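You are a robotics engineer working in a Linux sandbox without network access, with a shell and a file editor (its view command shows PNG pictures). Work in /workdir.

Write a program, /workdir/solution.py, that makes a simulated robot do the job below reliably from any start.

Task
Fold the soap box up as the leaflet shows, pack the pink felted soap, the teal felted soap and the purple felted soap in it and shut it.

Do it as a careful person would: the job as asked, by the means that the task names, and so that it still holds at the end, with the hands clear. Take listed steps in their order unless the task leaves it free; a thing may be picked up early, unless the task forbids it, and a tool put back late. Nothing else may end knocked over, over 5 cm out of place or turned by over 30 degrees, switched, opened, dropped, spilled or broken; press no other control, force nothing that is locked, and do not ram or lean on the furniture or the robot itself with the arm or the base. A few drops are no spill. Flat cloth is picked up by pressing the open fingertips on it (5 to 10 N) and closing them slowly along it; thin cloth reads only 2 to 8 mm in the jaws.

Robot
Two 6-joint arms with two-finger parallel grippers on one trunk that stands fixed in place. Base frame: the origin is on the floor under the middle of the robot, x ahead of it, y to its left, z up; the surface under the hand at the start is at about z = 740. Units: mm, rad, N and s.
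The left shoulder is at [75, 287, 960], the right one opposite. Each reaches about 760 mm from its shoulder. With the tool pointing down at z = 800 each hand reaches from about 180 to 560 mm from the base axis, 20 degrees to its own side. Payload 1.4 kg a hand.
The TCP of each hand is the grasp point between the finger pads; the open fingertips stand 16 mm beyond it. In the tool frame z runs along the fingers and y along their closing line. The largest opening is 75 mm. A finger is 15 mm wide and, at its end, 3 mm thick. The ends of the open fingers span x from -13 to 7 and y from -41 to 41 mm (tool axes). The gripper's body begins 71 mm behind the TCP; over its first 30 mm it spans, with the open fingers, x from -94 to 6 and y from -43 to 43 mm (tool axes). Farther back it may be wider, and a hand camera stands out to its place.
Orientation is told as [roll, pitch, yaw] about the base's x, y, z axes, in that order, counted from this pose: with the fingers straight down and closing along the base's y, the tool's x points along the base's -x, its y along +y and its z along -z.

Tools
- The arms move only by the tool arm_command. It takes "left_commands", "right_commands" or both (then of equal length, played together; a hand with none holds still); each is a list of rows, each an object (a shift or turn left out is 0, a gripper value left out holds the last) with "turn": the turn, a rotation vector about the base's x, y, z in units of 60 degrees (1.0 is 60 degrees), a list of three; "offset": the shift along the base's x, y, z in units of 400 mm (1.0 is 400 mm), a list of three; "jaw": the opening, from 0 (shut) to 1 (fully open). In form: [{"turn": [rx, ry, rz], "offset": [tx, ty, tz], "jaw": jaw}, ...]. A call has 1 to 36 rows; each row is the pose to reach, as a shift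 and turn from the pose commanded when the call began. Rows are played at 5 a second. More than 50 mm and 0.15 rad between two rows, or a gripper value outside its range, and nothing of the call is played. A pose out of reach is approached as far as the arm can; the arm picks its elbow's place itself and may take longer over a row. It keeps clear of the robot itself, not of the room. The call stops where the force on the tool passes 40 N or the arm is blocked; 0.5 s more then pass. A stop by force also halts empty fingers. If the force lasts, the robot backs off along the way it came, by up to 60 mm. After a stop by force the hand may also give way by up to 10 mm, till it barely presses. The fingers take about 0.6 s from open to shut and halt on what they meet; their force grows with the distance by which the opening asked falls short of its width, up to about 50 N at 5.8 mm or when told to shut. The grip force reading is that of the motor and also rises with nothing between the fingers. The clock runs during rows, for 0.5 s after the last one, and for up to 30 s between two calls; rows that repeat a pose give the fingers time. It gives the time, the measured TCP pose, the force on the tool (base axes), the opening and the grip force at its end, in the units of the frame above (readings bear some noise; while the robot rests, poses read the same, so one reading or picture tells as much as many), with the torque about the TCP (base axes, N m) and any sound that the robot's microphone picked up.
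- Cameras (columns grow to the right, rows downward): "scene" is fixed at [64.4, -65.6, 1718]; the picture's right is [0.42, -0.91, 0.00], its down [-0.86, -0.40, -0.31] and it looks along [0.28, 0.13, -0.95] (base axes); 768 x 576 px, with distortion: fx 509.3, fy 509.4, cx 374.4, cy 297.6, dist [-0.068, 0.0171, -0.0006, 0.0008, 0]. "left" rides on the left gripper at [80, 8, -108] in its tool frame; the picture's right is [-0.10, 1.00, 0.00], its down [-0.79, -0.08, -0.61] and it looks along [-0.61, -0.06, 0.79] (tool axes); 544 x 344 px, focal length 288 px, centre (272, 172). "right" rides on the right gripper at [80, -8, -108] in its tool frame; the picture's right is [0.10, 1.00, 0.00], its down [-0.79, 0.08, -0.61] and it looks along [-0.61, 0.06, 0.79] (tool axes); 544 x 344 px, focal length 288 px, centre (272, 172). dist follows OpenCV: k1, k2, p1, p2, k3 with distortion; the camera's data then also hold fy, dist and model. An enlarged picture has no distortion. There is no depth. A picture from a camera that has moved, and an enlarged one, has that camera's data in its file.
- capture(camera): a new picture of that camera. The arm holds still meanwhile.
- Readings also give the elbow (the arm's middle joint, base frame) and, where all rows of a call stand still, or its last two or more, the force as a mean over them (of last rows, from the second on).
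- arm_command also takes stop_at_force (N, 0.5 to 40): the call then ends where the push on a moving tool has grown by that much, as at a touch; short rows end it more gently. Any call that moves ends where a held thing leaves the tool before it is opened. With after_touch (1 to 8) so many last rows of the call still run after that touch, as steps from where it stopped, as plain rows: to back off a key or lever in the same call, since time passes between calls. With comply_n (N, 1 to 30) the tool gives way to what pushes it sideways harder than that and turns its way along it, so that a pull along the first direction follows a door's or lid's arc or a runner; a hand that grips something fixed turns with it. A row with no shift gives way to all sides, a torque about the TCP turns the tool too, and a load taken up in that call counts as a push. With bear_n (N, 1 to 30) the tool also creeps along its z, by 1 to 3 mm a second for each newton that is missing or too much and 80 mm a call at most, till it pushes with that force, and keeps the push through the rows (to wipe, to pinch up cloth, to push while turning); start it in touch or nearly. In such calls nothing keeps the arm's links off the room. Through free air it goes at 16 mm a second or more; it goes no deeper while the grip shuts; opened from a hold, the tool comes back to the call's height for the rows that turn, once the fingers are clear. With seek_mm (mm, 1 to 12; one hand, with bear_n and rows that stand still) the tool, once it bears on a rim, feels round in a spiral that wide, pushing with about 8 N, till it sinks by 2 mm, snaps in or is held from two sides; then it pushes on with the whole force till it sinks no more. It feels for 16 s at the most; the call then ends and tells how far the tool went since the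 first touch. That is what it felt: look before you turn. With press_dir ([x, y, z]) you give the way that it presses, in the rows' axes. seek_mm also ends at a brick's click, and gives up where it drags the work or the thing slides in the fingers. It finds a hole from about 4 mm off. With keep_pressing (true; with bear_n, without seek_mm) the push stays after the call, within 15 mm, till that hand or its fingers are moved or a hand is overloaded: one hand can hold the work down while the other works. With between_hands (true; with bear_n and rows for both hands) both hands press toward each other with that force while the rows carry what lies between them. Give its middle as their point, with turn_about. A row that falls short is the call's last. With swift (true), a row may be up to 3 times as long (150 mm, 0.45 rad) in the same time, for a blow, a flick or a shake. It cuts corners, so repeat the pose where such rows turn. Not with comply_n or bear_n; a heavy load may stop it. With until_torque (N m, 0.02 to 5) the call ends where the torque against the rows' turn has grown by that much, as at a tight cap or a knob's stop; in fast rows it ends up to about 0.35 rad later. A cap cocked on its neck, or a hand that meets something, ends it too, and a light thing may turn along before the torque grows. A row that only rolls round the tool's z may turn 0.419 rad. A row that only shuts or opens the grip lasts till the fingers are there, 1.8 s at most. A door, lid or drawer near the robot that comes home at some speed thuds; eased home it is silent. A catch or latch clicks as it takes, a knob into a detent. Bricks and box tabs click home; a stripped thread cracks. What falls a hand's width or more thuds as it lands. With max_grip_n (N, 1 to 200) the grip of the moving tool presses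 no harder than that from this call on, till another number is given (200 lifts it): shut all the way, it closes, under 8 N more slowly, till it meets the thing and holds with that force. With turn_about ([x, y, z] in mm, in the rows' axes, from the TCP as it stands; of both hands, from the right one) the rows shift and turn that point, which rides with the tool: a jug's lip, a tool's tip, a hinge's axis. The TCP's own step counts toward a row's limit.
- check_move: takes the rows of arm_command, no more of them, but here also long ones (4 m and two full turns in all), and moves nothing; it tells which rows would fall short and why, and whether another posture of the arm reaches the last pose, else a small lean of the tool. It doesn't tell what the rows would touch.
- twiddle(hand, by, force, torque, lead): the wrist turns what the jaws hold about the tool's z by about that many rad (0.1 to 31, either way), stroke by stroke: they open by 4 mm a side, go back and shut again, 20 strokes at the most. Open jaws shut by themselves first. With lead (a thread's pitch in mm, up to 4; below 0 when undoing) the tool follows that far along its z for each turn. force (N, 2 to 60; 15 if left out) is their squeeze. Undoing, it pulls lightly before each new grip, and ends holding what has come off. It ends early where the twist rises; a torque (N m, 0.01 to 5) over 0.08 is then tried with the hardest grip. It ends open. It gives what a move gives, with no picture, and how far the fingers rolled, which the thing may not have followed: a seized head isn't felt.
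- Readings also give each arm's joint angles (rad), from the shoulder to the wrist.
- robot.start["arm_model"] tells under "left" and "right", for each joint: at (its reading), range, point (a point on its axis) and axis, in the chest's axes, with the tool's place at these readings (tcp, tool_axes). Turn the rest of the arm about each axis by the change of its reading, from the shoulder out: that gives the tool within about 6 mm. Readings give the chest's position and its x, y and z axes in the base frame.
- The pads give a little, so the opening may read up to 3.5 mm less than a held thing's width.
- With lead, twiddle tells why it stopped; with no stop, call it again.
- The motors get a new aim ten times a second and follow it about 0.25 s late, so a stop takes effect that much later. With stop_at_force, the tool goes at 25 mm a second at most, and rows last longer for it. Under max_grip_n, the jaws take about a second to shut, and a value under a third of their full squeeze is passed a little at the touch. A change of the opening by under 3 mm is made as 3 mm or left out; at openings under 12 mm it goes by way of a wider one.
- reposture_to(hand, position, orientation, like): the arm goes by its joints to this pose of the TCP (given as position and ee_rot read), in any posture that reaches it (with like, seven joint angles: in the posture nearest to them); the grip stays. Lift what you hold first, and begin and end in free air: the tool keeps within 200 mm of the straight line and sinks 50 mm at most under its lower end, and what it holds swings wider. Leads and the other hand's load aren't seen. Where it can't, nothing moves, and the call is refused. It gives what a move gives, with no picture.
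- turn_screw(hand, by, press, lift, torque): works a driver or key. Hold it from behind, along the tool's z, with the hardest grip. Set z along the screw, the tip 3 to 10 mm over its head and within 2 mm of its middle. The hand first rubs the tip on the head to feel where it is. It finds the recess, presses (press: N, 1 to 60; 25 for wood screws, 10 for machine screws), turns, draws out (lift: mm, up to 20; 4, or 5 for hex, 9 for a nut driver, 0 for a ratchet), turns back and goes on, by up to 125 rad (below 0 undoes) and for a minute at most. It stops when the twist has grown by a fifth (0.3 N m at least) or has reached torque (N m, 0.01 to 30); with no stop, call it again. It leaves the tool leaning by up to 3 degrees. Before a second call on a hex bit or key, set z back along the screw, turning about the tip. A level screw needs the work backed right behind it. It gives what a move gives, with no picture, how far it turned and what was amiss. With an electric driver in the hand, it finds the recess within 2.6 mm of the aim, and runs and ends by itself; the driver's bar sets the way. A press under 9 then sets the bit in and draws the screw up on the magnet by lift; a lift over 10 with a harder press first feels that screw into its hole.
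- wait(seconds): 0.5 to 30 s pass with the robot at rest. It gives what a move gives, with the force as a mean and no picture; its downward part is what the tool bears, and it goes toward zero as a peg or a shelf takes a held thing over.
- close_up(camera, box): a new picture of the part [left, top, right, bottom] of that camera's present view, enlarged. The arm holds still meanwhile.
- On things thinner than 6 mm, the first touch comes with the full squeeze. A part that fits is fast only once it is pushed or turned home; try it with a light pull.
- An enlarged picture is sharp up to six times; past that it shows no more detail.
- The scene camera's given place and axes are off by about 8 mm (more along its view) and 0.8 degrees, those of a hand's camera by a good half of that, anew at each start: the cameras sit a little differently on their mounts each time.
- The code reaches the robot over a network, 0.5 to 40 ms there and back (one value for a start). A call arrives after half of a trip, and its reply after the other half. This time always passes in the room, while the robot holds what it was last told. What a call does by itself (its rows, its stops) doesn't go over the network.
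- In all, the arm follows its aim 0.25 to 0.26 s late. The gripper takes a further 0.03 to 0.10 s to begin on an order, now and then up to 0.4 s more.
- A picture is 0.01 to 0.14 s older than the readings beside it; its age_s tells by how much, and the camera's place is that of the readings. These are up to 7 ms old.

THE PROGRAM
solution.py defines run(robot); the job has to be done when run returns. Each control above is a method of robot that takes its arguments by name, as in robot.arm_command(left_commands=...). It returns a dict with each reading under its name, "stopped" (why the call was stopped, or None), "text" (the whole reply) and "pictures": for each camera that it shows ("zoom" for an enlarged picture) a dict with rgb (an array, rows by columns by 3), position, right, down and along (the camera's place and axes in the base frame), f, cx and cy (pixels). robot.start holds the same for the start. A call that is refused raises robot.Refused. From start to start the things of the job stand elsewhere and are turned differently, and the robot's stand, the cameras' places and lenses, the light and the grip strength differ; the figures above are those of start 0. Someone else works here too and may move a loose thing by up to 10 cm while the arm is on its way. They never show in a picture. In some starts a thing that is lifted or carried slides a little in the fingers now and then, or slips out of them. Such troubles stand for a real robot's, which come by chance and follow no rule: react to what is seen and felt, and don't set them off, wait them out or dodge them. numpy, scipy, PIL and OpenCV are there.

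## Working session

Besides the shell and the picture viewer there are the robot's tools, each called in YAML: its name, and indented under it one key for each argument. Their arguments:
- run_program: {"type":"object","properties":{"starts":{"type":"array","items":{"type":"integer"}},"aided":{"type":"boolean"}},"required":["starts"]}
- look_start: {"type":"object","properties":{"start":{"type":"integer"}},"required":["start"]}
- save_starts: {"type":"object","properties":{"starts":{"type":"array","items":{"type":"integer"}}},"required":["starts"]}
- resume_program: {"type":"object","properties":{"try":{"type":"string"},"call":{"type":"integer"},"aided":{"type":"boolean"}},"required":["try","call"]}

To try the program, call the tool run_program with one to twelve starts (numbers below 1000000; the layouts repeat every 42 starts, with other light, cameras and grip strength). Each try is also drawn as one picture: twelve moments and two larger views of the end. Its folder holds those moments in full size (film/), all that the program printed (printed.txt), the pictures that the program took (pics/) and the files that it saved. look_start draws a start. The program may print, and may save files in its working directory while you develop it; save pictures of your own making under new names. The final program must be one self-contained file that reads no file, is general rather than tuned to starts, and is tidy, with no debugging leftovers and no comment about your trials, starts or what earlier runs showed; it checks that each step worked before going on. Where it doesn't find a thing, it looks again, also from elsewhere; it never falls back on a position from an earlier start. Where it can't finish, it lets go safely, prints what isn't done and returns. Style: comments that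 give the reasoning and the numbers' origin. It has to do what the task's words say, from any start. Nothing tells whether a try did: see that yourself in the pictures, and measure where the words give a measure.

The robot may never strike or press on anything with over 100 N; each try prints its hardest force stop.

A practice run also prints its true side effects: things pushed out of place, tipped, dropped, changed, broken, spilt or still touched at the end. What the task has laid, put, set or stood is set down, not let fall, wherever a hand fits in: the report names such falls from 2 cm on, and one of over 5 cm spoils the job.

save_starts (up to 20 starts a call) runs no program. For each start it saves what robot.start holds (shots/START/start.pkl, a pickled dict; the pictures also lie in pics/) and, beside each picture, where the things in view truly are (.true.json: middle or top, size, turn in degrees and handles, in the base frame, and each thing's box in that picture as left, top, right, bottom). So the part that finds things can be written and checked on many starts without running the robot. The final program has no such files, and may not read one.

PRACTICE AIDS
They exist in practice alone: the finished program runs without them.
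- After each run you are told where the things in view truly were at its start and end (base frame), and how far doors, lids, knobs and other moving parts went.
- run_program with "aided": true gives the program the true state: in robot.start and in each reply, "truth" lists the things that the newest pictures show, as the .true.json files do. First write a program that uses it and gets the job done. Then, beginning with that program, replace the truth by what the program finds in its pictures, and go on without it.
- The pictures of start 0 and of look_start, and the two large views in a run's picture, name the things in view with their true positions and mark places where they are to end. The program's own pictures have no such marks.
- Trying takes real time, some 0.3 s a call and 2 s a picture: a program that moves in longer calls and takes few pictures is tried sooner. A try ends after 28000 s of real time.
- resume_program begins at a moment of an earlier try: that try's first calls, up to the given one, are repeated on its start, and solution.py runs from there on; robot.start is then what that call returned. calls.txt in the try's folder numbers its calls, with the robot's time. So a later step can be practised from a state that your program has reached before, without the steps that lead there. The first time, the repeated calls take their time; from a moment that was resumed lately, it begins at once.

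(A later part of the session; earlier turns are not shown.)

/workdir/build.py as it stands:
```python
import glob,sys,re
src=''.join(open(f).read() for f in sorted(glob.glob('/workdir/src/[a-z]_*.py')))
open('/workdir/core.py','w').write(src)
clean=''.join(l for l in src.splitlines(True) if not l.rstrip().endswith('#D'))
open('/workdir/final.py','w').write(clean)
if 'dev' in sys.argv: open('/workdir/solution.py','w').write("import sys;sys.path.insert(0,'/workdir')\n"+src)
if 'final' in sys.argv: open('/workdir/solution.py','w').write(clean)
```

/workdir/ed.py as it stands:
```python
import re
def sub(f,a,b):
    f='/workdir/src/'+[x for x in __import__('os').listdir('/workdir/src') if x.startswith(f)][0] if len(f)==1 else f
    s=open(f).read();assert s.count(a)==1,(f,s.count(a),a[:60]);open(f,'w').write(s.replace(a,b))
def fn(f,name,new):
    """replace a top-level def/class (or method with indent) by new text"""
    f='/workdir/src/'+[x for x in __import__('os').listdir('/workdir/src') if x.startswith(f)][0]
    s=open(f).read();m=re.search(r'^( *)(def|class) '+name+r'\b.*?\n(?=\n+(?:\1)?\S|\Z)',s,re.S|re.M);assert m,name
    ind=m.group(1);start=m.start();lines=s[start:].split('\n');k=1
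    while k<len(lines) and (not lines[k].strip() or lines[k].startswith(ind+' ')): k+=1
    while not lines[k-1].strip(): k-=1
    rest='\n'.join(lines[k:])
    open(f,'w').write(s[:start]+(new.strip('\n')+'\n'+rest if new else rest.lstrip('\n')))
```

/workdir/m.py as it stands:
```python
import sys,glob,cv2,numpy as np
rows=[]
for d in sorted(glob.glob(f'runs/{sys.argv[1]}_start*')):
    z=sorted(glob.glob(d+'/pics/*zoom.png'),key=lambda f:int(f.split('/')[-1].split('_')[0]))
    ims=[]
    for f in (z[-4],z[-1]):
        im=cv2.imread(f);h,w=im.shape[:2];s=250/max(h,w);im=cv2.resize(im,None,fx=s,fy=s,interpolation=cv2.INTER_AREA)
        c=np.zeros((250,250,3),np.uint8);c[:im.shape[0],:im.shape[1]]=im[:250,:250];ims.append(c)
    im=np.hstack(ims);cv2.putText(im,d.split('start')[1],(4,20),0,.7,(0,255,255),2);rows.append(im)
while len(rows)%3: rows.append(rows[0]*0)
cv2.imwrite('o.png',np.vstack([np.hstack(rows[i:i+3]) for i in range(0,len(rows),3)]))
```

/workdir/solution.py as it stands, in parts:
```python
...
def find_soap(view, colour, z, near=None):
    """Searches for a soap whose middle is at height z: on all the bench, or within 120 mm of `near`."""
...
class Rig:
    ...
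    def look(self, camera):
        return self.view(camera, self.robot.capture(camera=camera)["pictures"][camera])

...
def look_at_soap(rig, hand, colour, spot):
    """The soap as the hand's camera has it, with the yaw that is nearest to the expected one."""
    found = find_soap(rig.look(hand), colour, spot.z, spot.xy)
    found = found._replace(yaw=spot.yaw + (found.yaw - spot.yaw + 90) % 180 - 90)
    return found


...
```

```bash
cd /workdir && python3 - <<'EOF'
from ed import *
fn('g','look_at_soap','''def look_at_soap(rig, hand, colour, spot):
    """The soap as the hand's camera has it, with the yaw that is nearest to the expected one."""
    found = find_soap(rig.look(hand), colour, spot.z, spot.xy)
    log('  soap', colour, found.quality * 100, found.xy, found.yaw, 'expected', spot.xy, spot.yaw, [(t['centre'], t['yaw']) for n, t in rig.robot.new.items() if colour in n])  #D
    return found._replace(yaw=spot.yaw + (found.yaw - spot.yaw + 90) % 180 - 90)
''')
EOF
python3 build.py final && python3 -c "
import solution,ast,builtins
t=ast.parse(open('solution.py').read())
names={n.id for n in ast.walk(t) if isinstance(n,ast.Name) and isinstance(n.ctx,ast.Load)}
stored={n.id for n in ast.walk(t) if isinstance(n,ast.Name) and not isinstance(n.ctx,ast.Load)}|{a.arg for a in ast.walk(t) if isinstance(a,ast.arg)}|{n.name for n in ast.walk(t) if isinstance(n,(ast.FunctionDef,ast.ClassDef,ast.ExceptHandler))}
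print('undefined',names-stored-set(dir(builtins))-set(vars(solution)))
attrs={n.attr for n in ast.walk(t) if isinstance(n,ast.Attribute)}
print('unused',[n.name for n in ast.walk(t) if isinstance(n,(ast.FunctionDef,ast.ClassDef)) and n.name not in names|attrs and n.name[0]!='_'],[k for k in vars(solution) if k not in names and k[0]!='_'])
" && diff solution_103.py solution.py | grep -c '^[<>]'; grep -n "def look_at_soap" -A4 solution.py; python3 -c "
print([(s,s%42) for s in (238,239,240,241,242,245,246,248,249,250,223,228)])"
```

```text
undefined set()
unused ['run'] ['run']
159
2220:def look_at_soap(rig, hand, colour, spot):
2221-    """The soap as the hand's camera has it, with the yaw that is nearest to the expected one."""
2222-    found = find_soap(rig.look(hand), colour, spot.z, spot.xy)
2223-    return found._replace(yaw=spot.yaw + (found.yaw - spot.yaw + 90) % 180 - 90)
2224-
[(238, 28), (239, 29), (240, 30), (241, 31), (242, 32), (245, 35), (246, 36), (248, 38), (249, 39), (250, 40), (223, 13), (228, 18)]
```

run_program:
  starts: [420,421,422,423,424,425,426,427,428,429,430,431]
  aided: false

```text
start 420: the program ran to its end; ended at 1677 s after 853 calls; force stops 0; side effects: none; picture: runs/112_start420/film.png
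truly, at the start (base frame, mm): soap box middle [305.0, 120.0, 741.0], turned 0.0 degrees; pink felted soap middle [297.0, -177.0, 755.0], turned -91.0 degrees; soap box inside top [305.0, 122.0, 743.0], turned 0.0 degrees; teal felted soap middle [382.0, -178.0, 755.0], turned -91.0 degrees; purple felted soap middle [467.0, -179.0, 755.0], turned -91.0 degrees; soap box right side middle [415.0, 120.0, 741.0], turned to 0.0 degrees (shut 90.0, open 0.0); soap box front wall middle [304.0, 10.0, 741.0], turned to -0.0 degrees (shut 90.0, open 0.0); soap tray middle [382.0, -178.0, 746.0], turned -91.0 degrees; soap box back wall middle [305.0, 231.0, 741.0], turned to -0.0 degrees (shut 90.0, open 0.0); soap box left side middle [195.0, 121.0, 741.0], turned to -0.0 degrees (shut 90.0, open 0.0); soap box wall top middle [304.0, -17.0, 741.0], turned to -0.0 degrees (shut 90.0, open 0.0); soap box right front ear middle [414.0, 7.0, 741.0], turned to -0.0 degrees (shut 90.0, open 0.0); soap box inner wall middle [304.0, -43.0, 741.0], turned to 0.0 degrees (shut 90.0, open 0.0); soap box right back ear middle [415.0, 229.0, 741.0], turned to 0.0 degrees (shut 90.0, open 0.0); soap box left front ear middle [194.0, 9.0, 741.0], turned to -0.0 degrees (shut 90.0, open 0.0); soap box left back ear middle [195.0, 231.0, 741.0], turned to 0.0 degrees (shut 90.0, open 0.0)
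truly, at the end (base frame, mm): soap box middle [385.0, 117.0, 741.0], turned 3.0 degrees; soap box inside top [385.0, 119.0, 743.0], turned 3.0 degrees; soap box left back ear middle [321.0, 198.0, 765.0], turned to 89.6 degrees (shut 90.0, open 0.0); soap box back wall middle [381.0, 204.0, 765.0], turned to 89.6 degrees (shut 90.0, open 0.0); soap tray middle [381.0, -178.0, 746.0], turned -91.0 degrees; soap box right back ear middle [442.0, 203.0, 765.0], turned to 89.5 degrees (shut 90.0, open 0.0); soap box left lid wing middle [305.0, 116.0, 767.0], turned to 96.4 degrees (shut 90.0, open 0.0); soap box left side middle [299.0, 113.0, 765.0], turned to 89.4 degrees (shut 90.0, open 0.0); napkin basket middle [570.0, -460.0, 765.0], turned -90.0 degrees; soap box lid middle [385.0, 122.0, 785.0], turned to 92.7 degrees (shut 90.0, open 0.0)
truly, parts that move: soap box right side turns from 90 (shut) to 0 (open) degrees: 0 at the start, 0 to 137.7 on the way, 89.4 at the end; soap box front wall turns from 90 (shut) to 0 (open) degrees: -0 at the start, -0.1 to 91.2 on the way, 89.4 at the end; soap box back wall turns from 90 (shut) to 0 (open) degrees: -0 at the start, -0.4 to 90.7 on the way, 89.6 at the end; soap box left side turns from 90 (shut) to 0 (open) degrees: -0 at the start, -0 to 146.7 on the way, 89.4 at the end; soap box wall top turns from 90 (shut) to 0 (open) degrees: -0 at the start, -0 to 92.4 on the way, 91.6 at the end; soap box right front ear turns from 90 (shut) to 0 (open) degrees: -0 at the start, -6.6 to 139.9 on the way, 89.6 at the end; soap box inner wall turns from 90 (shut) to 0 (open) degrees: 0 at the start, -0.1 to 122.7 on the way, 87.5 at the end; soap box right back ear turns from 90 (shut) to 0 (open) degrees: 0 at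 the start, -6.6 to 165 on the way, 89.5 at the end
The box is folded, packed and shut.

start 421: the program ran to its end; ended at 2432 s after 1296 calls; force stops 1, the hardest at 40 N; side effects: none; picture: runs/112_start421/film.png
truly, at the start (base frame, mm): soap box middle [519.0, 224.0, 741.0], turned 12.0 degrees; pink felted soap middle [481.0, -103.0, 755.0], turned -173.0 degrees; soap box inside top [518.0, 225.0, 743.0], turned 12.0 degrees; teal felted soap middle [492.0, -188.0, 755.0], turned -173.0 degrees; purple felted soap middle [503.0, -272.0, 755.0], turned -173.0 degrees; soap box left side middle [411.0, 200.0, 741.0], turned to 0.0 degrees (shut 90.0, open 0.0); soap box left front ear middle [435.0, 90.0, 741.0], turned to -0.0 degrees (shut 90.0, open 0.0); soap box left back ear middle [388.0, 307.0, 741.0], turned to 0.0 degrees (shut 90.0, open 0.0); soap box front wall middle [542.0, 116.0, 741.0], turned to -0.0 degrees (shut 90.0, open 0.0); soap box wall top middle [548.0, 90.0, 741.0], turned to -0.0 degrees (shut 90.0, open 0.0); soap box inner wall middle [554.0, 64.0, 741.0], turned to 0.0 degrees (shut 90.0, open 0.0); soap box back wall middle [495.0, 331.0, 741.0], turned to -0.0 degrees (shut 90.0, open 0.0); soap box left lid wing middle [374.0, 416.0, 741.0], turned to 0.0 degrees (shut 90.0, open 0.0); soap box right side middle [626.0, 247.0, 741.0], turned to 0.0 degrees (shut 90.0, open 0.0); soap box right front ear middle [650.0, 137.0, 741.0], turned to -0.0 degrees (shut 90.0, open 0.0); soap tray middle [492.0, -188.0, 746.0], turned -173.0 degrees
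truly, at the end (base frame, mm): soap box middle [410.0, 119.0, 741.0], turned -2.0 degrees; soap box inside top [410.0, 121.0, 743.0], turned -2.0 degrees
truly, parts that move: soap box left side turns from 90 (shut) to 0 (open) degrees: 0 at the start, 0 to 137.7 on the way, 89.5 at the end; soap box left front ear turns from 90 (shut) to 0 (open) degrees: -0 at the start, -6.7 to 137.4 on the way, 89.6 at the end; soap box left back ear turns from 90 (shut) to 0 (open) degrees: 0 at the start, -6.7 to 169.1 on the way, 89.4 at the end; soap box front wall turns from 90 (shut) to 0 (open) degrees: -0 at the start, -0.1 to 90.8 on the way, 89.4 at the end; soap box wall top turns from 90 (shut) to 0 (open) degrees: -0 at the start, -0.1 to 89.6 on the way, 89.2 at the end; soap box inner wall turns from 90 (shut) to 0 (open) degrees: 0 at the start, -0.1 to 123.2 on the way, 89.9 at the end; soap box back wall turns from 90 (shut) to 0 (open) degrees: -0 at the start, -0.7 to 90.5 on the way, 87.6 at the end; soap box left lid wing turns from 90 (shut) to 0 (open) degrees: 0 at the start, 0 to 162.4 on the way, 96.3 at the end
The box is folded, packed and shut.

start 422: the program ran to its end; ended at 2076 s after 1086 calls; force stops 1, the hardest at 40 N; side effects: none; picture: runs/112_start422/film.png
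truly, at the start (base frame, mm): soap box middle [417.0, 170.0, 741.0], turned 13.0 degrees; pink felted soap middle [354.0, -104.0, 755.0], turned 177.0 degrees; soap box inside top [417.0, 172.0, 743.0], turned 13.0 degrees; teal felted soap middle [349.0, -188.0, 755.0], turned 177.0 degrees; purple felted soap middle [344.0, -273.0, 755.0], turned 177.0 degrees; soap box left side middle [309.0, 146.0, 741.0], turned to 0.0 degrees (shut 90.0, open 0.0); soap box left front ear middle [334.0, 36.0, 741.0], turned to -0.0 degrees (shut 90.0, open 0.0); soap tray middle [349.0, -188.0, 746.0], turned 177.0 degrees; soap box front wall middle [441.0, 63.0, 741.0], turned to -0.0 degrees (shut 90.0, open 0.0); soap box wall top middle [447.0, 36.0, 741.0], turned to -0.0 degrees (shut 90.0, open 0.0); soap box inner wall middle [453.0, 11.0, 741.0], turned to 0.0 degrees (shut 90.0, open 0.0); soap box left back ear middle [286.0, 253.0, 741.0], turned to 0.0 degrees (shut 90.0, open 0.0); soap box back wall middle [393.0, 278.0, 741.0], turned to -0.0 degrees (shut 90.0, open 0.0); soap box right side middle [524.0, 194.0, 741.0], turned to 0.0 degrees (shut 90.0, open 0.0); soap box right front ear middle [549.0, 85.0, 741.0], turned to -0.0 degrees (shut 90.0, open 0.0); soap box left lid wing middle [271.0, 361.0, 741.0], turned to 0.0 degrees (shut 90.0, open 0.0)
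truly, at the end (base frame, mm): soap box middle [372.0, 125.0, 741.0], turned 2.0 degrees; soap box inside top [372.0, 127.0, 743.0], turned 2.0 degrees; soap box left back ear middle [309.0, 207.0, 765.0], turned to 89.8 degrees (shut 90.0, open 0.0); soap box back wall middle [369.0, 212.0, 765.0], turned to 89.5 degrees (shut 90.0, open 0.0); soap tray middle [349.0, -189.0, 746.0], turned 177.0 degrees; soap box right back ear middle [430.0, 211.0, 765.0], turned to 89.8 degrees (shut 90.0, open 0.0); soap box left lid wing middle [291.0, 126.0, 767.0], turned to 93.1 degrees (shut 90.0, open 0.0); soap box left side middle [285.0, 123.0, 765.0], turned to 89.4 degrees (shut 90.0, open 0.0); soap box lid middle [372.0, 131.0, 785.0], turned to 92.8 degrees (shut 90.0, open 0.0)
truly, parts that move: soap box left side turns from 90 (shut) to 0 (open) degrees: 0 at the start, 0 to 139.6 on the way, 89.4 at the end; soap box left front ear turns from 90 (shut) to 0 (open) degrees: -0 at the start, -10.7 to 145.7 on the way, 89.6 at the end; soap box front wall turns from 90 (shut) to 0 (open) degrees: -0 at the start, -0.1 to 92.1 on the way, 89.4 at the end; soap box wall top turns from 90 (shut) to 0 (open) degrees: -0 at the start, -0 to 92.1 on the way, 91.3 at the end; soap box inner wall turns from 90 (shut) to 0 (open) degrees: 0 at the start, 0 to 122.7 on the way, 87.9 at the end; soap box left back ear turns from 90 (shut) to 0 (open) degrees: 0 at the start, -10.7 to 160.2 on the way, 89.8 at the end; soap box back wall turns from 90 (shut) to 0 (open) degrees: -0 at the start, -1.1 to 90.6 on the way, 89.5 at the end; soap box right side turns from 90 (shut) to 0 (open) degrees: 0 at the start, 0 to 141 on the way, 89.4 at the end
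The box is folded, packed and shut.

start 423: the program ran to its end; ended at 1722 s after 903 calls; force stops 0; side effects: none; picture: runs/112_start423/film.png
truly, at the start (base frame, mm): soap box middle [380.0, 135.0, 741.0], turned 21.0 degrees; pink felted soap middle [326.0, -362.0, 755.0], turned 13.0 degrees; soap box inside top [379.0, 136.0, 743.0], turned 21.0 degrees; teal felted soap middle [308.0, -279.0, 755.0], turned 13.0 degrees; purple felted soap middle [289.0, -196.0, 755.0], turned 13.0 degrees; soap tray middle [308.0, -279.0, 746.0], turned 13.0 degrees; soap box left side middle [277.0, 95.0, 741.0], turned to 0.0 degrees (shut 90.0, open 0.0); soap box left front ear middle [317.0, -10.0, 741.0], turned to -0.0 degrees (shut 90.0, open 0.0); soap box front wall middle [419.0, 32.0, 741.0], turned to -0.0 degrees (shut 90.0, open 0.0); soap box wall top middle [429.0, 6.0, 741.0], turned to -0.0 degrees (shut 90.0, open 0.0); soap box left back ear middle [238.0, 198.0, 741.0], turned to 0.0 degrees (shut 90.0, open 0.0); soap box inner wall middle [438.0, -18.0, 741.0], turned to 0.0 degrees (shut 90.0, open 0.0); soap box back wall middle [341.0, 238.0, 741.0], turned to -0.0 degrees (shut 90.0, open 0.0); soap box right side middle [483.0, 174.0, 741.0], turned to 0.0 degrees (shut 90.0, open 0.0); soap box right front ear middle [523.0, 69.0, 741.0], turned to -0.0 degrees (shut 90.0, open 0.0); soap box right back ear middle [444.0, 276.0, 741.0], turned to 0.0 degrees (shut 90.0, open 0.0)
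truly, at the end (base frame, mm): soap box middle [389.0, 116.0, 741.0], turned 0.0 degrees; soap box inside top [389.0, 118.0, 743.0], turned 0.0 degrees; teal felted soap middle [389.0, 152.0, 754.0], turned 3.0 degrees; purple felted soap middle [423.0, 88.0, 754.0], turned 91.0 degrees; soap tray middle [308.0, -279.0, 746.0], turned 13.0 degrees; soap box left back ear middle [328.0, 198.0, 765.0], turned to 93.3 degrees (shut 90.0, open 0.0); soap box back wall middle [389.0, 203.0, 765.0], turned to 87.8 degrees (shut 90.0, open 0.0); napkin basket middle [570.0, -510.0, 765.0], turned -90.0 degrees; soap box left lid wing middle [308.0, 120.0, 769.0], turned to 95.2 degrees (shut 90.0, open 0.0); soap box right back ear middle [449.0, 198.0, 765.0], turned to 93.2 degrees (shut 90.0, open 0.0); soap box left side middle [302.0, 116.0, 765.0], turned to 89.6 degrees (shut 90.0, open 0.0)
truly, parts that move: soap box left side turns from 90 (shut) to 0 (open) degrees: 0 at the start, 0 to 140.3 on the way, 89.6 at the end; soap box left front ear turns from 90 (shut) to 0 (open) degrees: -0 at the start, -12.1 to 144.8 on the way, 89.6 at the end; soap box front wall turns from 90 (shut) to 0 (open) degrees: -0 at the start, -0.1 to 91.5 on the way, 89.4 at the end; soap box wall top turns from 90 (shut) to 0 (open) degrees: -0 at the start, -0 to 93.7 on the way, 92.2 at the end; soap box left back ear turns from 90 (shut) to 0 (open) degrees: 0 at the start, -12.1 to 162.8 on the way, 93.3 at the end; soap box inner wall turns from 90 (shut) to 0 (open) degrees: 0 at the start, 0 to 124.5 on the way, 87 at the end; soap box back wall turns from 90 (shut) to 0 (open) degrees: -0 at the start, -0.9 to 90.7 on the way, 87.8 at the end; soap box right side turns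 from 90 (shut) to 0 (open) degrees: 0 at the start, 0 to 139 on the way, 89.6 at the end
The box is folded, packed and shut.

start 424: the program ran to its end; ended at 1996 s after 1010 calls; force stops 0; side effects: none; picture: runs/112_start424/film.png
truly, at the start (base frame, mm): soap box middle [302.0, 14.0, 741.0], turned -21.0 degrees; pink felted soap middle [302.0, -274.0, 755.0], turned -83.0 degrees; soap box inside top [303.0, 15.0, 743.0], turned -21.0 degrees; teal felted soap middle [386.0, -264.0, 755.0], turned -83.0 degrees; purple felted soap middle [470.0, -254.0, 755.0], turned -83.0 degrees; soap tray middle [386.0, -264.0, 746.0], turned -83.0 degrees; soap box left side middle [200.0, 54.0, 741.0], turned to 0.0 degrees (shut 90.0, open 0.0); soap box back wall middle [343.0, 116.0, 741.0], turned to -0.0 degrees (shut 90.0, open 0.0); soap box inner wall middle [243.0, -139.0, 741.0], turned to 0.0 degrees (shut 90.0, open 0.0); soap box front wall middle [262.0, -89.0, 741.0], turned to -0.0 degrees (shut 90.0, open 0.0); soap box right side middle [405.0, -27.0, 741.0], turned to 0.0 degrees (shut 90.0, open 0.0); soap box left back ear middle [240.0, 156.0, 741.0], turned to 0.0 degrees (shut 90.0, open 0.0); soap box wall top middle [252.0, -114.0, 741.0], turned to -0.0 degrees (shut 90.0, open 0.0); soap box left front ear middle [159.0, -51.0, 741.0], turned to -0.0 degrees (shut 90.0, open 0.0); soap box right front ear middle [364.0, -131.0, 741.0], turned to -0.0 degrees (shut 90.0, open 0.0); soap box right back ear middle [445.0, 76.0, 741.0], turned to 0.0 degrees (shut 90.0, open 0.0)
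truly, at the end (base frame, mm): soap box middle [386.0, 127.0, 741.0], turned -2.0 degrees; soap box inside top [386.0, 129.0, 743.0], turned -2.0 degrees; soap box left back ear middle [329.0, 211.0, 765.0], turned to 92.3 degrees (shut 90.0, open 0.0); soap box back wall middle [389.0, 213.0, 765.0], turned to 90.0 degrees (shut 90.0, open 0.0); soap tray middle [386.0, -264.0, 746.0], turned -83.0 degrees; soap box left lid wing middle [303.0, 132.0, 767.0], turned to 87.8 degrees (shut 90.0, open 0.0); napkin basket middle [520.0, -560.0, 765.0], turned -90.0 degrees; soap box left side middle [299.0, 130.0, 765.0], turned to 89.5 degrees (shut 90.0, open 0.0); soap box right back ear middle [449.0, 207.0, 765.0], turned to 92.3 degrees (shut 90.0, open 0.0); soap box lid middle [386.0, 132.0, 785.0], turned to 92.3 degrees (shut 90.0, open 0.0)
truly, parts that move: soap box left side turns from 90 (shut) to 0 (open) degrees: 0 at the start, 0 to 142.9 on the way, 89.5 at the end; soap box back wall turns from 90 (shut) to 0 (open) degrees: -0 at the start, -0.3 to 90.6 on the way, 90 at the end; soap box inner wall turns from 90 (shut) to 0 (open) degrees: 0 at the start, 0 to 123.8 on the way, 94.3 at the end; soap box front wall turns from 90 (shut) to 0 (open) degrees: -0 at the start, -0.1 to 90.9 on the way, 89.4 at the end; soap box right side turns from 90 (shut) to 0 (open) degrees: 0 at the start, 0 to 137 on the way, 89.5 at the end; soap box left back ear turns from 90 (shut) to 0 (open) degrees: 0 at the start, -19.3 to 161.3 on the way, 92.3 at the end; soap box wall top turns from 90 (shut) to 0 (open) degrees: -0 at the start, -1.7 to 86.6 on the way, 84.8 at the end; soap box left front ear turns from 90 (shut) to 0 (open) degrees: -0 at the start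, -19.3 to 156.4 on the way, 89.6 at the end
The box is folded, packed and shut.

start 425: the program ran to its end; ended at 1888 s after 965 calls; force stops 0; side effects: none; picture: runs/112_start425/film.png
truly, at the start (base frame, mm): soap box middle [396.0, 147.0, 741.0], turned -29.0 degrees; pink felted soap middle [349.0, -156.0, 755.0], turned -95.0 degrees; soap box inside top [397.0, 149.0, 743.0], turned -29.0 degrees; teal felted soap middle [434.0, -164.0, 755.0], turned -95.0 degrees; purple felted soap middle [519.0, -171.0, 755.0], turned -95.0 degrees; soap box left front ear middle [245.0, 102.0, 741.0], turned to -0.0 degrees (shut 90.0, open 0.0); soap box front wall middle [343.0, 51.0, 741.0], turned to -0.0 degrees (shut 90.0, open 0.0); soap box left side middle [300.0, 201.0, 741.0], turned to 0.0 degrees (shut 90.0, open 0.0); soap box wall top middle [330.0, 27.0, 741.0], turned to -0.0 degrees (shut 90.0, open 0.0); soap box inner wall middle [317.0, 4.0, 741.0], turned to 0.0 degrees (shut 90.0, open 0.0); soap box right front ear middle [438.0, -4.0, 741.0], turned to -0.0 degrees (shut 90.0, open 0.0); soap box left back ear middle [353.0, 296.0, 741.0], turned to 0.0 degrees (shut 90.0, open 0.0); soap box right side middle [492.0, 94.0, 741.0], turned to 0.0 degrees (shut 90.0, open 0.0); soap box back wall middle [449.0, 244.0, 741.0], turned to -0.0 degrees (shut 90.0, open 0.0); soap tray middle [434.0, -164.0, 746.0], turned -95.0 degrees; soap box right back ear middle [545.0, 190.0, 741.0], turned to 0.0 degrees (shut 90.0, open 0.0)
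truly, at the end (base frame, mm): soap box middle [388.0, 130.0, 741.0], turned -4.0 degrees; soap box inside top [388.0, 131.0, 743.0], turned -4.0 degrees
truly, parts that move: soap box left front ear turns from 90 (shut) to 0 (open) degrees: -0 at the start, -14.7 to 145.5 on the way, 89.6 at the end; soap box front wall turns from 90 (shut) to 0 (open) degrees: -0 at the start, -0.1 to 91 on the way, 89.4 at the end; soap box left side turns from 90 (shut) to 0 (open) degrees: 0 at the start, 0 to 141.5 on the way, 89.5 at the end; soap box wall top turns from 90 (shut) to 0 (open) degrees: -0 at the start, -0 to 92 on the way, 90.3 at the end; soap box inner wall turns from 90 (shut) to 0 (open) degrees: 0 at the start, 0 to 120.8 on the way, 88.8 at the end; soap box right front ear turns from 90 (shut) to 0 (open) degrees: -0 at the start, -12 to 137.7 on the way, 89.6 at the end; soap box left back ear turns from 90 (shut) to 0 (open) degrees: 0 at the start, -14.7 to 164.6 on the way, 91.1 at the end; soap box right side turns from 90 (shut) to 0 (open) degrees: 0 at the start, 0 to 140.2 on the way, 89.5 at the end
The box is folded, packed and shut.

start 426: the program ran to its end; ended at 1954 s after 997 calls; force stops 0; side effects: none; picture: runs/112_start426/film.png
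truly, at the start (base frame, mm): soap box middle [403.0, 215.0, 741.0], turned 20.0 degrees; pink felted soap middle [352.0, -141.0, 755.0], turned -67.0 degrees; soap box inside top [402.0, 216.0, 743.0], turned 20.0 degrees; teal felted soap middle [431.0, -108.0, 755.0], turned -67.0 degrees; purple felted soap middle [509.0, -75.0, 755.0], turned -67.0 degrees; soap tray middle [431.0, -108.0, 746.0], turned -67.0 degrees; soap box left side middle [299.0, 177.0, 741.0], turned to 0.0 degrees (shut 90.0, open 0.0); soap box left front ear middle [338.0, 71.0, 741.0], turned to -0.0 degrees (shut 90.0, open 0.0); soap box left back ear middle [261.0, 280.0, 741.0], turned to 0.0 degrees (shut 90.0, open 0.0); soap box inner wall middle [459.0, 61.0, 741.0], turned to 0.0 degrees (shut 90.0, open 0.0); soap box wall top middle [450.0, 86.0, 741.0], turned to -0.0 degrees (shut 90.0, open 0.0); soap box front wall middle [441.0, 111.0, 741.0], turned to -0.0 degrees (shut 90.0, open 0.0); soap box back wall middle [364.0, 318.0, 741.0], turned to -0.0 degrees (shut 90.0, open 0.0); soap box left lid wing middle [233.0, 385.0, 741.0], turned to 0.0 degrees (shut 90.0, open 0.0); soap box right side middle [506.0, 253.0, 741.0], turned to 0.0 degrees (shut 90.0, open 0.0); soap box lid middle [328.0, 417.0, 741.0], turned to -0.0 degrees (shut 90.0, open 0.0)
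truly, at the end (base frame, mm): soap box middle [414.0, 188.0, 741.0], turned -2.0 degrees; pink felted soap middle [418.0, 229.0, 754.0], turned -2.0 degrees; soap box inside top [414.0, 189.0, 743.0], turned -2.0 degrees; teal felted soap middle [376.0, 158.0, 754.0], turned -91.0 degrees; purple felted soap middle [449.0, 157.0, 754.0], turned -91.0 degrees
truly, parts that move: soap box left side turns from 90 (shut) to 0 (open) degrees: 0 at the start, 0 to 143.6 on the way, 89.4 at the end; soap box left front ear turns from 90 (shut) to 0 (open) degrees: -0 at the start, -21.1 to 150.4 on the way, 89.6 at the end; soap box left back ear turns from 90 (shut) to 0 (open) degrees: 0 at the start, -21.1 to 166.4 on the way, 89.8 at the end; soap box inner wall turns from 90 (shut) to 0 (open) degrees: 0 at the start, 0 to 126.2 on the way, 89.2 at the end; soap box wall top turns from 90 (shut) to 0 (open) degrees: -0 at the start, -0.2 to 91.6 on the way, 89.9 at the end; soap box front wall turns from 90 (shut) to 0 (open) degrees: -0 at the start, -0.1 to 90.9 on the way, 89.4 at the end; soap box back wall turns from 90 (shut) to 0 (open) degrees: -0 at the start, -1.4 to 90.7 on the way, 88 at the end; soap box left lid wing turns from 90 (shut) to 0 (open) degrees: 0 at the start, 0 to 160.9 on the way, 95.4 at the end
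The box is folded, packed and shut.

start 427: the program ran to its end; ended at 2539 s after 1369 calls; force stops 2, the hardest at 40 N; side effects: none; picture: runs/112_start427/film.png
truly, at the start (base frame, mm): soap box middle [487.0, 129.0, 741.0], turned 32.0 degrees; pink felted soap middle [469.0, -190.0, 755.0], turned -84.0 degrees; soap box inside top [486.0, 131.0, 743.0], turned 32.0 degrees; teal felted soap middle [554.0, -181.0, 755.0], turned -84.0 degrees; purple felted soap middle [638.0, -172.0, 755.0], turned -84.0 degrees; soap box left back ear middle [336.0, 164.0, 741.0], turned to 0.0 degrees (shut 90.0, open 0.0); soap box left side middle [394.0, 71.0, 741.0], turned to 0.0 degrees (shut 90.0, open 0.0); soap box left lid wing middle [286.0, 261.0, 741.0], turned to 0.0 degrees (shut 90.0, open 0.0); soap box back wall middle [428.0, 223.0, 741.0], turned to -0.0 degrees (shut 90.0, open 0.0); soap box left front ear middle [453.0, -24.0, 741.0], turned to -0.0 degrees (shut 90.0, open 0.0); soap box lid middle [373.0, 312.0, 741.0], turned to -0.0 degrees (shut 90.0, open 0.0); soap box front wall middle [546.0, 36.0, 741.0], turned to -0.0 degrees (shut 90.0, open 0.0); soap box wall top middle [560.0, 13.0, 741.0], turned to -0.0 degrees (shut 90.0, open 0.0); soap box right back ear middle [522.0, 281.0, 741.0], turned to 0.0 degrees (shut 90.0, open 0.0); soap box right side middle [580.0, 188.0, 741.0], turned to -0.0 degrees (shut 90.0, open 0.0); soap box inner wall middle [574.0, -9.0, 741.0], turned to 0.0 degrees (shut 90.0, open 0.0)
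truly, at the end (base frame, mm): soap box middle [417.0, 134.0, 741.0], turned -2.0 degrees; pink felted soap middle [424.0, 176.0, 754.0], turned -2.0 degrees; soap box inside top [417.0, 135.0, 743.0], turned -2.0 degrees; teal felted soap middle [446.0, 101.0, 754.0], turned -90.0 degrees; purple felted soap middle [380.0, 107.0, 754.0], turned -93.0 degrees; soap box left back ear middle [360.0, 218.0, 765.0], turned to 92.5 degrees (shut 90.0, open 0.0); soap box back wall middle [420.0, 221.0, 765.0], turned to 87.7 degrees (shut 90.0, open 0.0); soap box left lid wing middle [336.0, 141.0, 769.0], turned to 93.8 degrees (shut 90.0, open 0.0); soap box left side middle [330.0, 137.0, 765.0], turned to 89.5 degrees (shut 90.0, open 0.0)
truly, parts that move: soap box left back ear turns from 90 (shut) to 0 (open) degrees: 0 at the start, -17.4 to 169.2 on the way, 92.5 at the end; soap box left side turns from 90 (shut) to 0 (open) degrees: 0 at the start, 0 to 142.3 on the way, 89.5 at the end; soap box left lid wing turns from 90 (shut) to 0 (open) degrees: 0 at the start, 0 to 158.2 on the way, 93.8 at the end; soap box back wall turns from 90 (shut) to 0 (open) degrees: -0 at the start, -1.4 to 90.6 on the way, 87.7 at the end; soap box left front ear turns from 90 (shut) to 0 (open) degrees: -0 at the start, -17.4 to 142.4 on the way, 89.6 at the end; soap box lid turns from 90 (shut) to 0 (open) degrees: -0 at the start, -2.5 to 93.1 on the way, 93.1 at the end; soap box front wall turns from 90 (shut) to 0 (open) degrees: -0 at the start, -0.1 to 91.3 on the way, 89.5 at the end; soap box wall top turns from 90 (shut) to 0 (open) degrees: -0 at the start, -5.1 to 80.3 on the way, 78.2 at the end
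The box is folded, packed and shut.

start 428: the program ran to its end; ended at 2307 s after 1193 calls; force stops 0; side effects: none; picture: runs/112_start428/film.png
truly, at the start (base frame, mm): soap box middle [384.0, -4.0, 741.0], turned -4.0 degrees; pink felted soap middle [686.0, -262.0, 755.0], turned 93.0 degrees; soap box inside top [384.0, -2.0, 743.0], turned -4.0 degrees; teal felted soap middle [601.0, -267.0, 755.0], turned 93.0 degrees; purple felted soap middle [516.0, -272.0, 755.0], turned 93.0 degrees; soap box inner wall middle [372.0, -167.0, 741.0], turned to 0.0 degrees (shut 90.0, open 0.0); soap box wall top middle [374.0, -141.0, 741.0], turned to -0.0 degrees (shut 90.0, open 0.0); soap box front wall middle [376.0, -114.0, 741.0], turned to -0.0 degrees (shut 90.0, open 0.0); soap box left side middle [274.0, 4.0, 741.0], turned to 0.0 degrees (shut 90.0, open 0.0); soap box left front ear middle [266.0, -108.0, 741.0], turned to -0.0 degrees (shut 90.0, open 0.0); soap box left back ear middle [282.0, 113.0, 741.0], turned to 0.0 degrees (shut 90.0, open 0.0); soap box back wall middle [392.0, 106.0, 741.0], turned to -0.0 degrees (shut 90.0, open 0.0); soap box right front ear middle [486.0, -124.0, 741.0], turned to -0.0 degrees (shut 90.0, open 0.0); soap box left lid wing middle [300.0, 221.0, 741.0], turned to 0.0 degrees (shut 90.0, open 0.0); soap box lid middle [399.0, 211.0, 741.0], turned to 0.0 degrees (shut 90.0, open 0.0); soap box right side middle [494.0, -12.0, 741.0], turned to 0.0 degrees (shut 90.0, open 0.0)
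truly, at the end (base frame, mm): soap box middle [378.0, 115.0, 741.0], turned -1.0 degrees; soap box inside top [378.0, 117.0, 743.0], turned -1.0 degrees; soap box left back ear middle [320.0, 200.0, 765.0], turned to 89.5 degrees (shut 90.0, open 0.0); soap box back wall middle [381.0, 202.0, 765.0], turned to 88.3 degrees (shut 90.0, open 0.0); soap box right back ear middle [441.0, 197.0, 765.0], turned to 89.5 degrees (shut 90.0, open 0.0); soap box left lid wing middle [298.0, 121.0, 768.0], turned to 94.7 degrees (shut 90.0, open 0.0)
truly, parts that move: soap box inner wall turns from 90 (shut) to 0 (open) degrees: 0 at the start, -0.4 to 124.4 on the way, 88 at the end; soap box wall top turns from 90 (shut) to 0 (open) degrees: -0 at the start, -0.1 to 92.8 on the way, 91.1 at the end; soap box front wall turns from 90 (shut) to 0 (open) degrees: -0 at the start, -0.1 to 92.1 on the way, 89.4 at the end; soap box left side turns from 90 (shut) to 0 (open) degrees: 0 at the start, 0 to 138.7 on the way, 89.4 at the end; soap box left front ear turns from 90 (shut) to 0 (open) degrees: -0 at the start, -8.8 to 143 on the way, 89.6 at the end; soap box left back ear turns from 90 (shut) to 0 (open) degrees: 0 at the start, -8.8 to 164.5 on the way, 89.5 at the end; soap box back wall turns from 90 (shut) to 0 (open) degrees: -0 at the start, -0.5 to 90.7 on the way, 88.3 at the end; soap box right front ear turns from 90 (shut) to 0 (open) degrees: -0 at the start, -11.8 to 135.7 on the way, 89.6 at the end
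The box is folded, packed and shut.

start 429: the program ran to its end; ended at 2018 s after 1069 calls; force stops 1, the hardest at 40 N; side effects: none; picture: runs/112_start429/film.png
truly, at the start (base frame, mm): soap box middle [351.0, 162.0, 741.0], turned -2.0 degrees; pink felted soap middle [365.0, -110.0, 755.0], turned -104.0 degrees; soap box inside top [351.0, 164.0, 743.0], turned -2.0 degrees; teal felted soap middle [448.0, -131.0, 755.0], turned -104.0 degrees; purple felted soap middle [530.0, -152.0, 755.0], turned -104.0 degrees; soap box back wall middle [354.0, 272.0, 741.0], turned to -0.0 degrees (shut 90.0, open 0.0); soap box right side middle [461.0, 159.0, 741.0], turned to 0.0 degrees (shut 90.0, open 0.0); soap box left side middle [241.0, 166.0, 741.0], turned to 0.0 degrees (shut 90.0, open 0.0); soap box front wall middle [347.0, 52.0, 741.0], turned to -0.0 degrees (shut 90.0, open 0.0); soap box right back ear middle [464.0, 268.0, 741.0], turned to 0.0 degrees (shut 90.0, open 0.0); soap box left back ear middle [244.0, 275.0, 741.0], turned to 0.0 degrees (shut 90.0, open 0.0); soap box wall top middle [346.0, 25.0, 741.0], turned to -0.0 degrees (shut 90.0, open 0.0); soap box right front ear middle [457.0, 46.0, 741.0], turned to -0.0 degrees (shut 90.0, open 0.0); soap box left front ear middle [237.0, 53.0, 741.0], turned to -0.0 degrees (shut 90.0, open 0.0); soap box inner wall middle [346.0, -1.0, 741.0], turned to 0.0 degrees (shut 90.0, open 0.0); soap box lid middle [357.0, 377.0, 741.0], turned to 0.0 degrees (shut 90.0, open 0.0)
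truly, at the end (base frame, mm): soap box middle [356.0, 114.0, 741.0], turned 0.0 degrees; soap box inside top [356.0, 116.0, 743.0], turned 0.0 degrees; soap box left back ear middle [296.0, 198.0, 765.0], turned to 89.9 degrees (shut 90.0, open 0.0); soap box back wall middle [356.0, 201.0, 765.0], turned to 90.1 degrees (shut 90.0, open 0.0); soap box right back ear middle [416.0, 197.0, 765.0], turned to 89.7 degrees (shut 90.0, open 0.0); soap box left lid wing middle [275.0, 117.0, 767.0], turned to 94.5 degrees (shut 90.0, open 0.0); soap box left side middle [269.0, 114.0, 765.0], turned to 89.4 degrees (shut 90.0, open 0.0); napkin basket middle [570.0, -460.0, 765.0], turned -90.0 degrees; soap box lid middle [356.0, 119.0, 785.0], turned to 92.2 degrees (shut 90.0, open 0.0)
truly, parts that move: soap box back wall turns from 90 (shut) to 0 (open) degrees: -0 at the start, -0.5 to 90.7 on the way, 90.1 at the end; soap box right side turns from 90 (shut) to 0 (open) degrees: 0 at the start, 0 to 139.5 on the way, 89.4 at the end; soap box left side turns from 90 (shut) to 0 (open) degrees: 0 at the start, 0 to 140.7 on the way, 89.4 at the end; soap box front wall turns from 90 (shut) to 0 (open) degrees: -0 at the start, -0.1 to 91.4 on the way, 89.4 at the end; soap box right back ear turns from 90 (shut) to 0 (open) degrees: 0 at the start, -10.5 to 163.6 on the way, 89.7 at the end; soap box left back ear turns from 90 (shut) to 0 (open) degrees: 0 at the start, -12.9 to 166.9 on the way, 89.9 at the end; soap box wall top turns from 90 (shut) to 0 (open) degrees: -0 at the start, -0.9 to 91.9 on the way, 90.8 at the end; soap box right front ear turns from 90 (shut) to 0 (open) degrees: -0 at the start, -10.5 to 144.1 on the way, 89.6 at the end
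The box is folded, packed and shut.

start 430: the program ran to its end; ended at 2124 s after 1138 calls; force stops 0; side effects: none; picture: runs/112_start430/film.png
truly, at the start (base frame, mm): soap box middle [384.0, 286.0, 741.0], turned -6.0 degrees; pink felted soap middle [277.0, -59.0, 755.0], turned -82.0 degrees; soap box inside top [384.0, 288.0, 743.0], turned -6.0 degrees; teal felted soap middle [361.0, -46.0, 755.0], turned -82.0 degrees; purple felted soap middle [445.0, -34.0, 755.0], turned -82.0 degrees; soap tray middle [361.0, -46.0, 746.0], turned -82.0 degrees; soap box front wall middle [373.0, 177.0, 741.0], turned to -0.0 degrees (shut 90.0, open 0.0); soap box wall top middle [371.0, 150.0, 741.0], turned to -0.0 degrees (shut 90.0, open 0.0); soap box left side middle [275.0, 297.0, 741.0], turned to 0.0 degrees (shut 90.0, open 0.0); soap box left front ear middle [264.0, 186.0, 741.0], turned to -0.0 degrees (shut 90.0, open 0.0); soap box inner wall middle [368.0, 124.0, 741.0], turned to 0.0 degrees (shut 90.0, open 0.0); soap box right side middle [494.0, 276.0, 741.0], turned to 0.0 degrees (shut 90.0, open 0.0); soap box right front ear middle [483.0, 164.0, 741.0], turned to -0.0 degrees (shut 90.0, open 0.0); soap box back wall middle [395.0, 396.0, 741.0], turned to -0.0 degrees (shut 90.0, open 0.0); soap box left back ear middle [286.0, 407.0, 741.0], turned to 0.0 degrees (shut 90.0, open 0.0); soap box right back ear middle [505.0, 385.0, 741.0], turned to 0.0 degrees (shut 90.0, open 0.0)
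truly, at the end (base frame, mm): soap box middle [397.0, 162.0, 741.0], turned -2.0 degrees; pink felted soap middle [399.0, 203.0, 754.0], turned -1.0 degrees; soap box inside top [397.0, 164.0, 743.0], turned -2.0 degrees; purple felted soap middle [365.0, 130.0, 754.0], turned -91.0 degrees
truly, parts that move: soap box front wall turns from 90 (shut) to 0 (open) degrees: -0 at the start, -0.6 to 91 on the way, 89.4 at the end; soap box wall top turns from 90 (shut) to 0 (open) degrees: -0 at the start, -1 to 91.1 on the way, 89.5 at the end; soap box left side turns from 90 (shut) to 0 (open) degrees: 0 at the start, 0 to 142.2 on the way, 89.5 at the end; soap box left front ear turns from 90 (shut) to 0 (open) degrees: -0 at the start, -17.2 to 156.4 on the way, 89.6 at the end; soap box inner wall turns from 90 (shut) to 0 (open) degrees: 0 at the start, 0 to 125.9 on the way, 89.7 at the end; soap box right side turns from 90 (shut) to 0 (open) degrees: 0 at the start, 0 to 138.5 on the way, 89.5 at the end; soap box right front ear turns from 90 (shut) to 0 (open) degrees: -0 at the start, -8.3 to 132.4 on the way, 89.6 at the end; soap box back wall turns from 90 (shut) to 0 (open) degrees: -0 at the start, -1.4 to 90.5 on the way, 87.5 at the end
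The box is folded, packed and shut.

start 431: the program ran to its end; ended at 2429 s after 1321 calls; force stops 0; side effects: none; picture: runs/112_start431/film.png
truly, at the start (base frame, mm): soap box middle [545.0, 94.0, 741.0], turned 29.0 degrees; pink felted soap middle [507.0, -360.0, 755.0], turned 11.0 degrees; soap box inside top [544.0, 96.0, 743.0], turned 29.0 degrees; teal felted soap middle [492.0, -277.0, 755.0], turned 11.0 degrees; purple felted soap middle [476.0, -193.0, 755.0], turned 11.0 degrees; soap box left back ear middle [396.0, 137.0, 741.0], turned to 0.0 degrees (shut 90.0, open 0.0); soap box left side middle [449.0, 41.0, 741.0], turned to 0.0 degrees (shut 90.0, open 0.0); soap box left lid wing middle [352.0, 237.0, 741.0], turned to 0.0 degrees (shut 90.0, open 0.0); soap box back wall middle [492.0, 191.0, 741.0], turned to -0.0 degrees (shut 90.0, open 0.0); soap box left front ear middle [503.0, -57.0, 741.0], turned to -0.0 degrees (shut 90.0, open 0.0); soap box lid middle [441.0, 283.0, 741.0], turned to 0.0 degrees (shut 90.0, open 0.0); soap tray middle [492.0, -277.0, 746.0], turned 11.0 degrees; soap box front wall middle [598.0, -2.0, 741.0], turned to -0.0 degrees (shut 90.0, open 0.0); soap box lid flap middle [393.0, 371.0, 741.0], turned to 0.0 degrees (shut 90.0, open 0.0); soap box wall top middle [611.0, -26.0, 741.0], turned to -0.0 degrees (shut 90.0, open 0.0); soap box right back ear middle [589.0, 243.0, 741.0], turned to 0.0 degrees (shut 90.0, open 0.0)
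truly, at the end (base frame, mm): soap box middle [429.0, 56.0, 741.0], turned -5.0 degrees; pink felted soap middle [391.0, 35.0, 754.0], turned 85.0 degrees; soap box inside top [429.0, 58.0, 743.0], turned -5.0 degrees; teal felted soap middle [462.0, 39.0, 754.0], turned 84.0 degrees; purple felted soap middle [436.0, 103.0, 754.0], turned 175.0 degrees; soap box left lid wing middle [355.0, 202.0, 860.0], turned to 75.8 degrees (shut 90.0, open 0.0); soap box lid flap middle [444.0, 227.0, 936.0], turned to 74.7 degrees (shut 90.0, open 0.0); soap box lid middle [443.0, 209.0, 850.0], turned to 20.6 degrees (shut 90.0, open 0.0); soap tray middle [492.0, -277.0, 746.0], turned 11.0 degrees
truly, parts that move: soap box left back ear turns from 90 (shut) to 0 (open) degrees: 0 at the start, -8.4 to 167.2 on the way, 98.4 at the end; soap box left side turns from 90 (shut) to 0 (open) degrees: 0 at the start, 0 to 138.5 on the way, 89.3 at the end; soap box left lid wing turns from 90 (shut) to 0 (open) degrees: 0 at the start, 0 to 135.3 on the way, 75.8 at the end; soap box back wall turns from 90 (shut) to 0 (open) degrees: -0 at the start, -0.8 to 90.9 on the way, 56.5 at the end; soap box left front ear turns from 90 (shut) to 0 (open) degrees: -0 at the start, -8.4 to 144.1 on the way, 89.6 at the end; soap box lid turns from 90 (shut) to 0 (open) degrees: 0 at the start, -2.6 to 42.3 on the way, 20.6 at the end; soap box front wall turns from 90 (shut) to 0 (open) degrees: -0 at the start, -0.1 to 92.8 on the way, 89.4 at the end; soap box lid flap turns from 90 (shut) to 0 (open) degrees: 0 at the start, 0 to 128.9 on the way, 74.7 at the end
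Stopped because the box is not as expected. Not done: shutting the lid.
```

```bash
cd /workdir && cp solution.py solution_112.py && python3 m.py 112 && sed -n '/^def fold_upright/,/^def fold_ear/p' src/f_fold.py; ls runs/112_start431/pics | wc -l; wc -l runs/112_start431/calls.txt
```

```text
def fold_upright(rig, name):
    """Makes a side wall or a wing stay near a right angle. Near 60 degrees, flattening would meet it edge on."""
    # A wing has to lean in a little to find its way into the box. The front wall draws the sides up by their ears.
    goals, enough = ([170, 165, 160], 86) if "wing" in name else ([156, 152], 81)
    for done in range(7):
        if rig.box.angles[name] < 66 - done:
            prise_up(rig, name, 25)
            work_panel(rig, name, overbend)
        elif goals and (rig.box.angles[name] < enough or name not in rig.flattened):
            work_panel(rig, name, flatten, goals.pop())
            rig.flattened.add(name)
    if rig.box.angles[name] < enough - 4:
        raise Mishap("the " + name + " panel does not stay up")


def fold_sides(rig):
    """The side wall that the arms reach better comes first; it is then the handle to move the box by."""
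    def comfort(side, box, fixtures):
        return min(plan_stroke(box, fixtures, side, stroke, True).margin for stroke in (prise, overbend)) - 5

    sides = sorted(("near", "far"), key=lambda side: (rig.box.angles[side] < 8, comfort(side, rig.box, rig.fixtures) < 0))
    if rig.box.angles[sides[0]] < 8:
        make_room(rig, functools.partial(comfort, sides[0]))
    for side in sides:
        fold_upright(rig, side)


# ---------------------------------------------------------------- the ears

class Sweep(Press):
    """Shut fingertips, 28 mm above the table, push an ear round at 40 mm from its crease."""

    def __init__(self, name, tilt, away, spin):
        self.far, self.back = 1 if "far" in name else -1, 1 if "back" in name else -1
        super().__init__(vec(HALF * self.far, 83.2 * self.back, 28), tilt, away, spin)

    def way(self, angle):
        return vec(-self.far * sin(angle), self.back * cos(angle), 0)

    def at(self, box, offset, force=np.zeros(3)):
        return Pose(box.world(self.spot + offset), self.axes(box), force=box.R @ force)

    def behind(self, box, angle, force=0, clear=0):
        """A hand that leans over the ear meets its upper edge, 19 mm above the tips."""
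        normal = self.way(angle + 90)
        clear += 7 + max(level(self.away) @ normal, 0) * 19 * np.tan(np.radians(self.tilt))
        return self.at(box, self.way(angle) * 40 - normal * clear, normal * force)

    def above(self, box, angle):
        return self.behind(box, angle, clear=14).shifted(EZ * 85)


def plan_ear(box, fixtures, name):
    hand, start = "right" if "front" in name else "left", box.angles[name]

    def poses(sweep):
        return [sweep.above(box, min(start, 0)), sweep.behind(box, start, clear=14), sweep.behind(box, 80, 1),
                sweep.behind(box, 160, 2), sweep.above(box, 60)]

    sweeps = [Sweep(name, *way) for way in itertools.product((10, 22, 34, 44), range(0, 360, 45), range(0, 360, 30))]
    # At the end the hand should lean away from the ear, and the fingers' straight edge should face it.
    options = [(s.tilt / 10 + max(level(s.away) @ s.way(240), 0) * s.tilt / 5
                + 2 - 2 * s.axes(Box((0, 0), 0))[:, 0] @ s.way(240), hand, s)
               for s in sweeps if level(s.away)[1] * SIDE[hand] < 0.1]
    side, end = PANELS[name][0], SIDE[hand]
    clamps = [Clamp(Hinge(side, along * end, flip, lean * end * (1 if side == "near" else -1)))
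              for along, lean, flip in itertools.product((35, 55, 15), (28, 40, 15), (1, -1))]
    return choose(options, poses, fixtures, 0, [Partner(OTHER[hand], box, fixtures, clamps, 10, [side])], 50)


def fold_ear(rig, name):
702
1321 runs/112_start431/calls.txt
```

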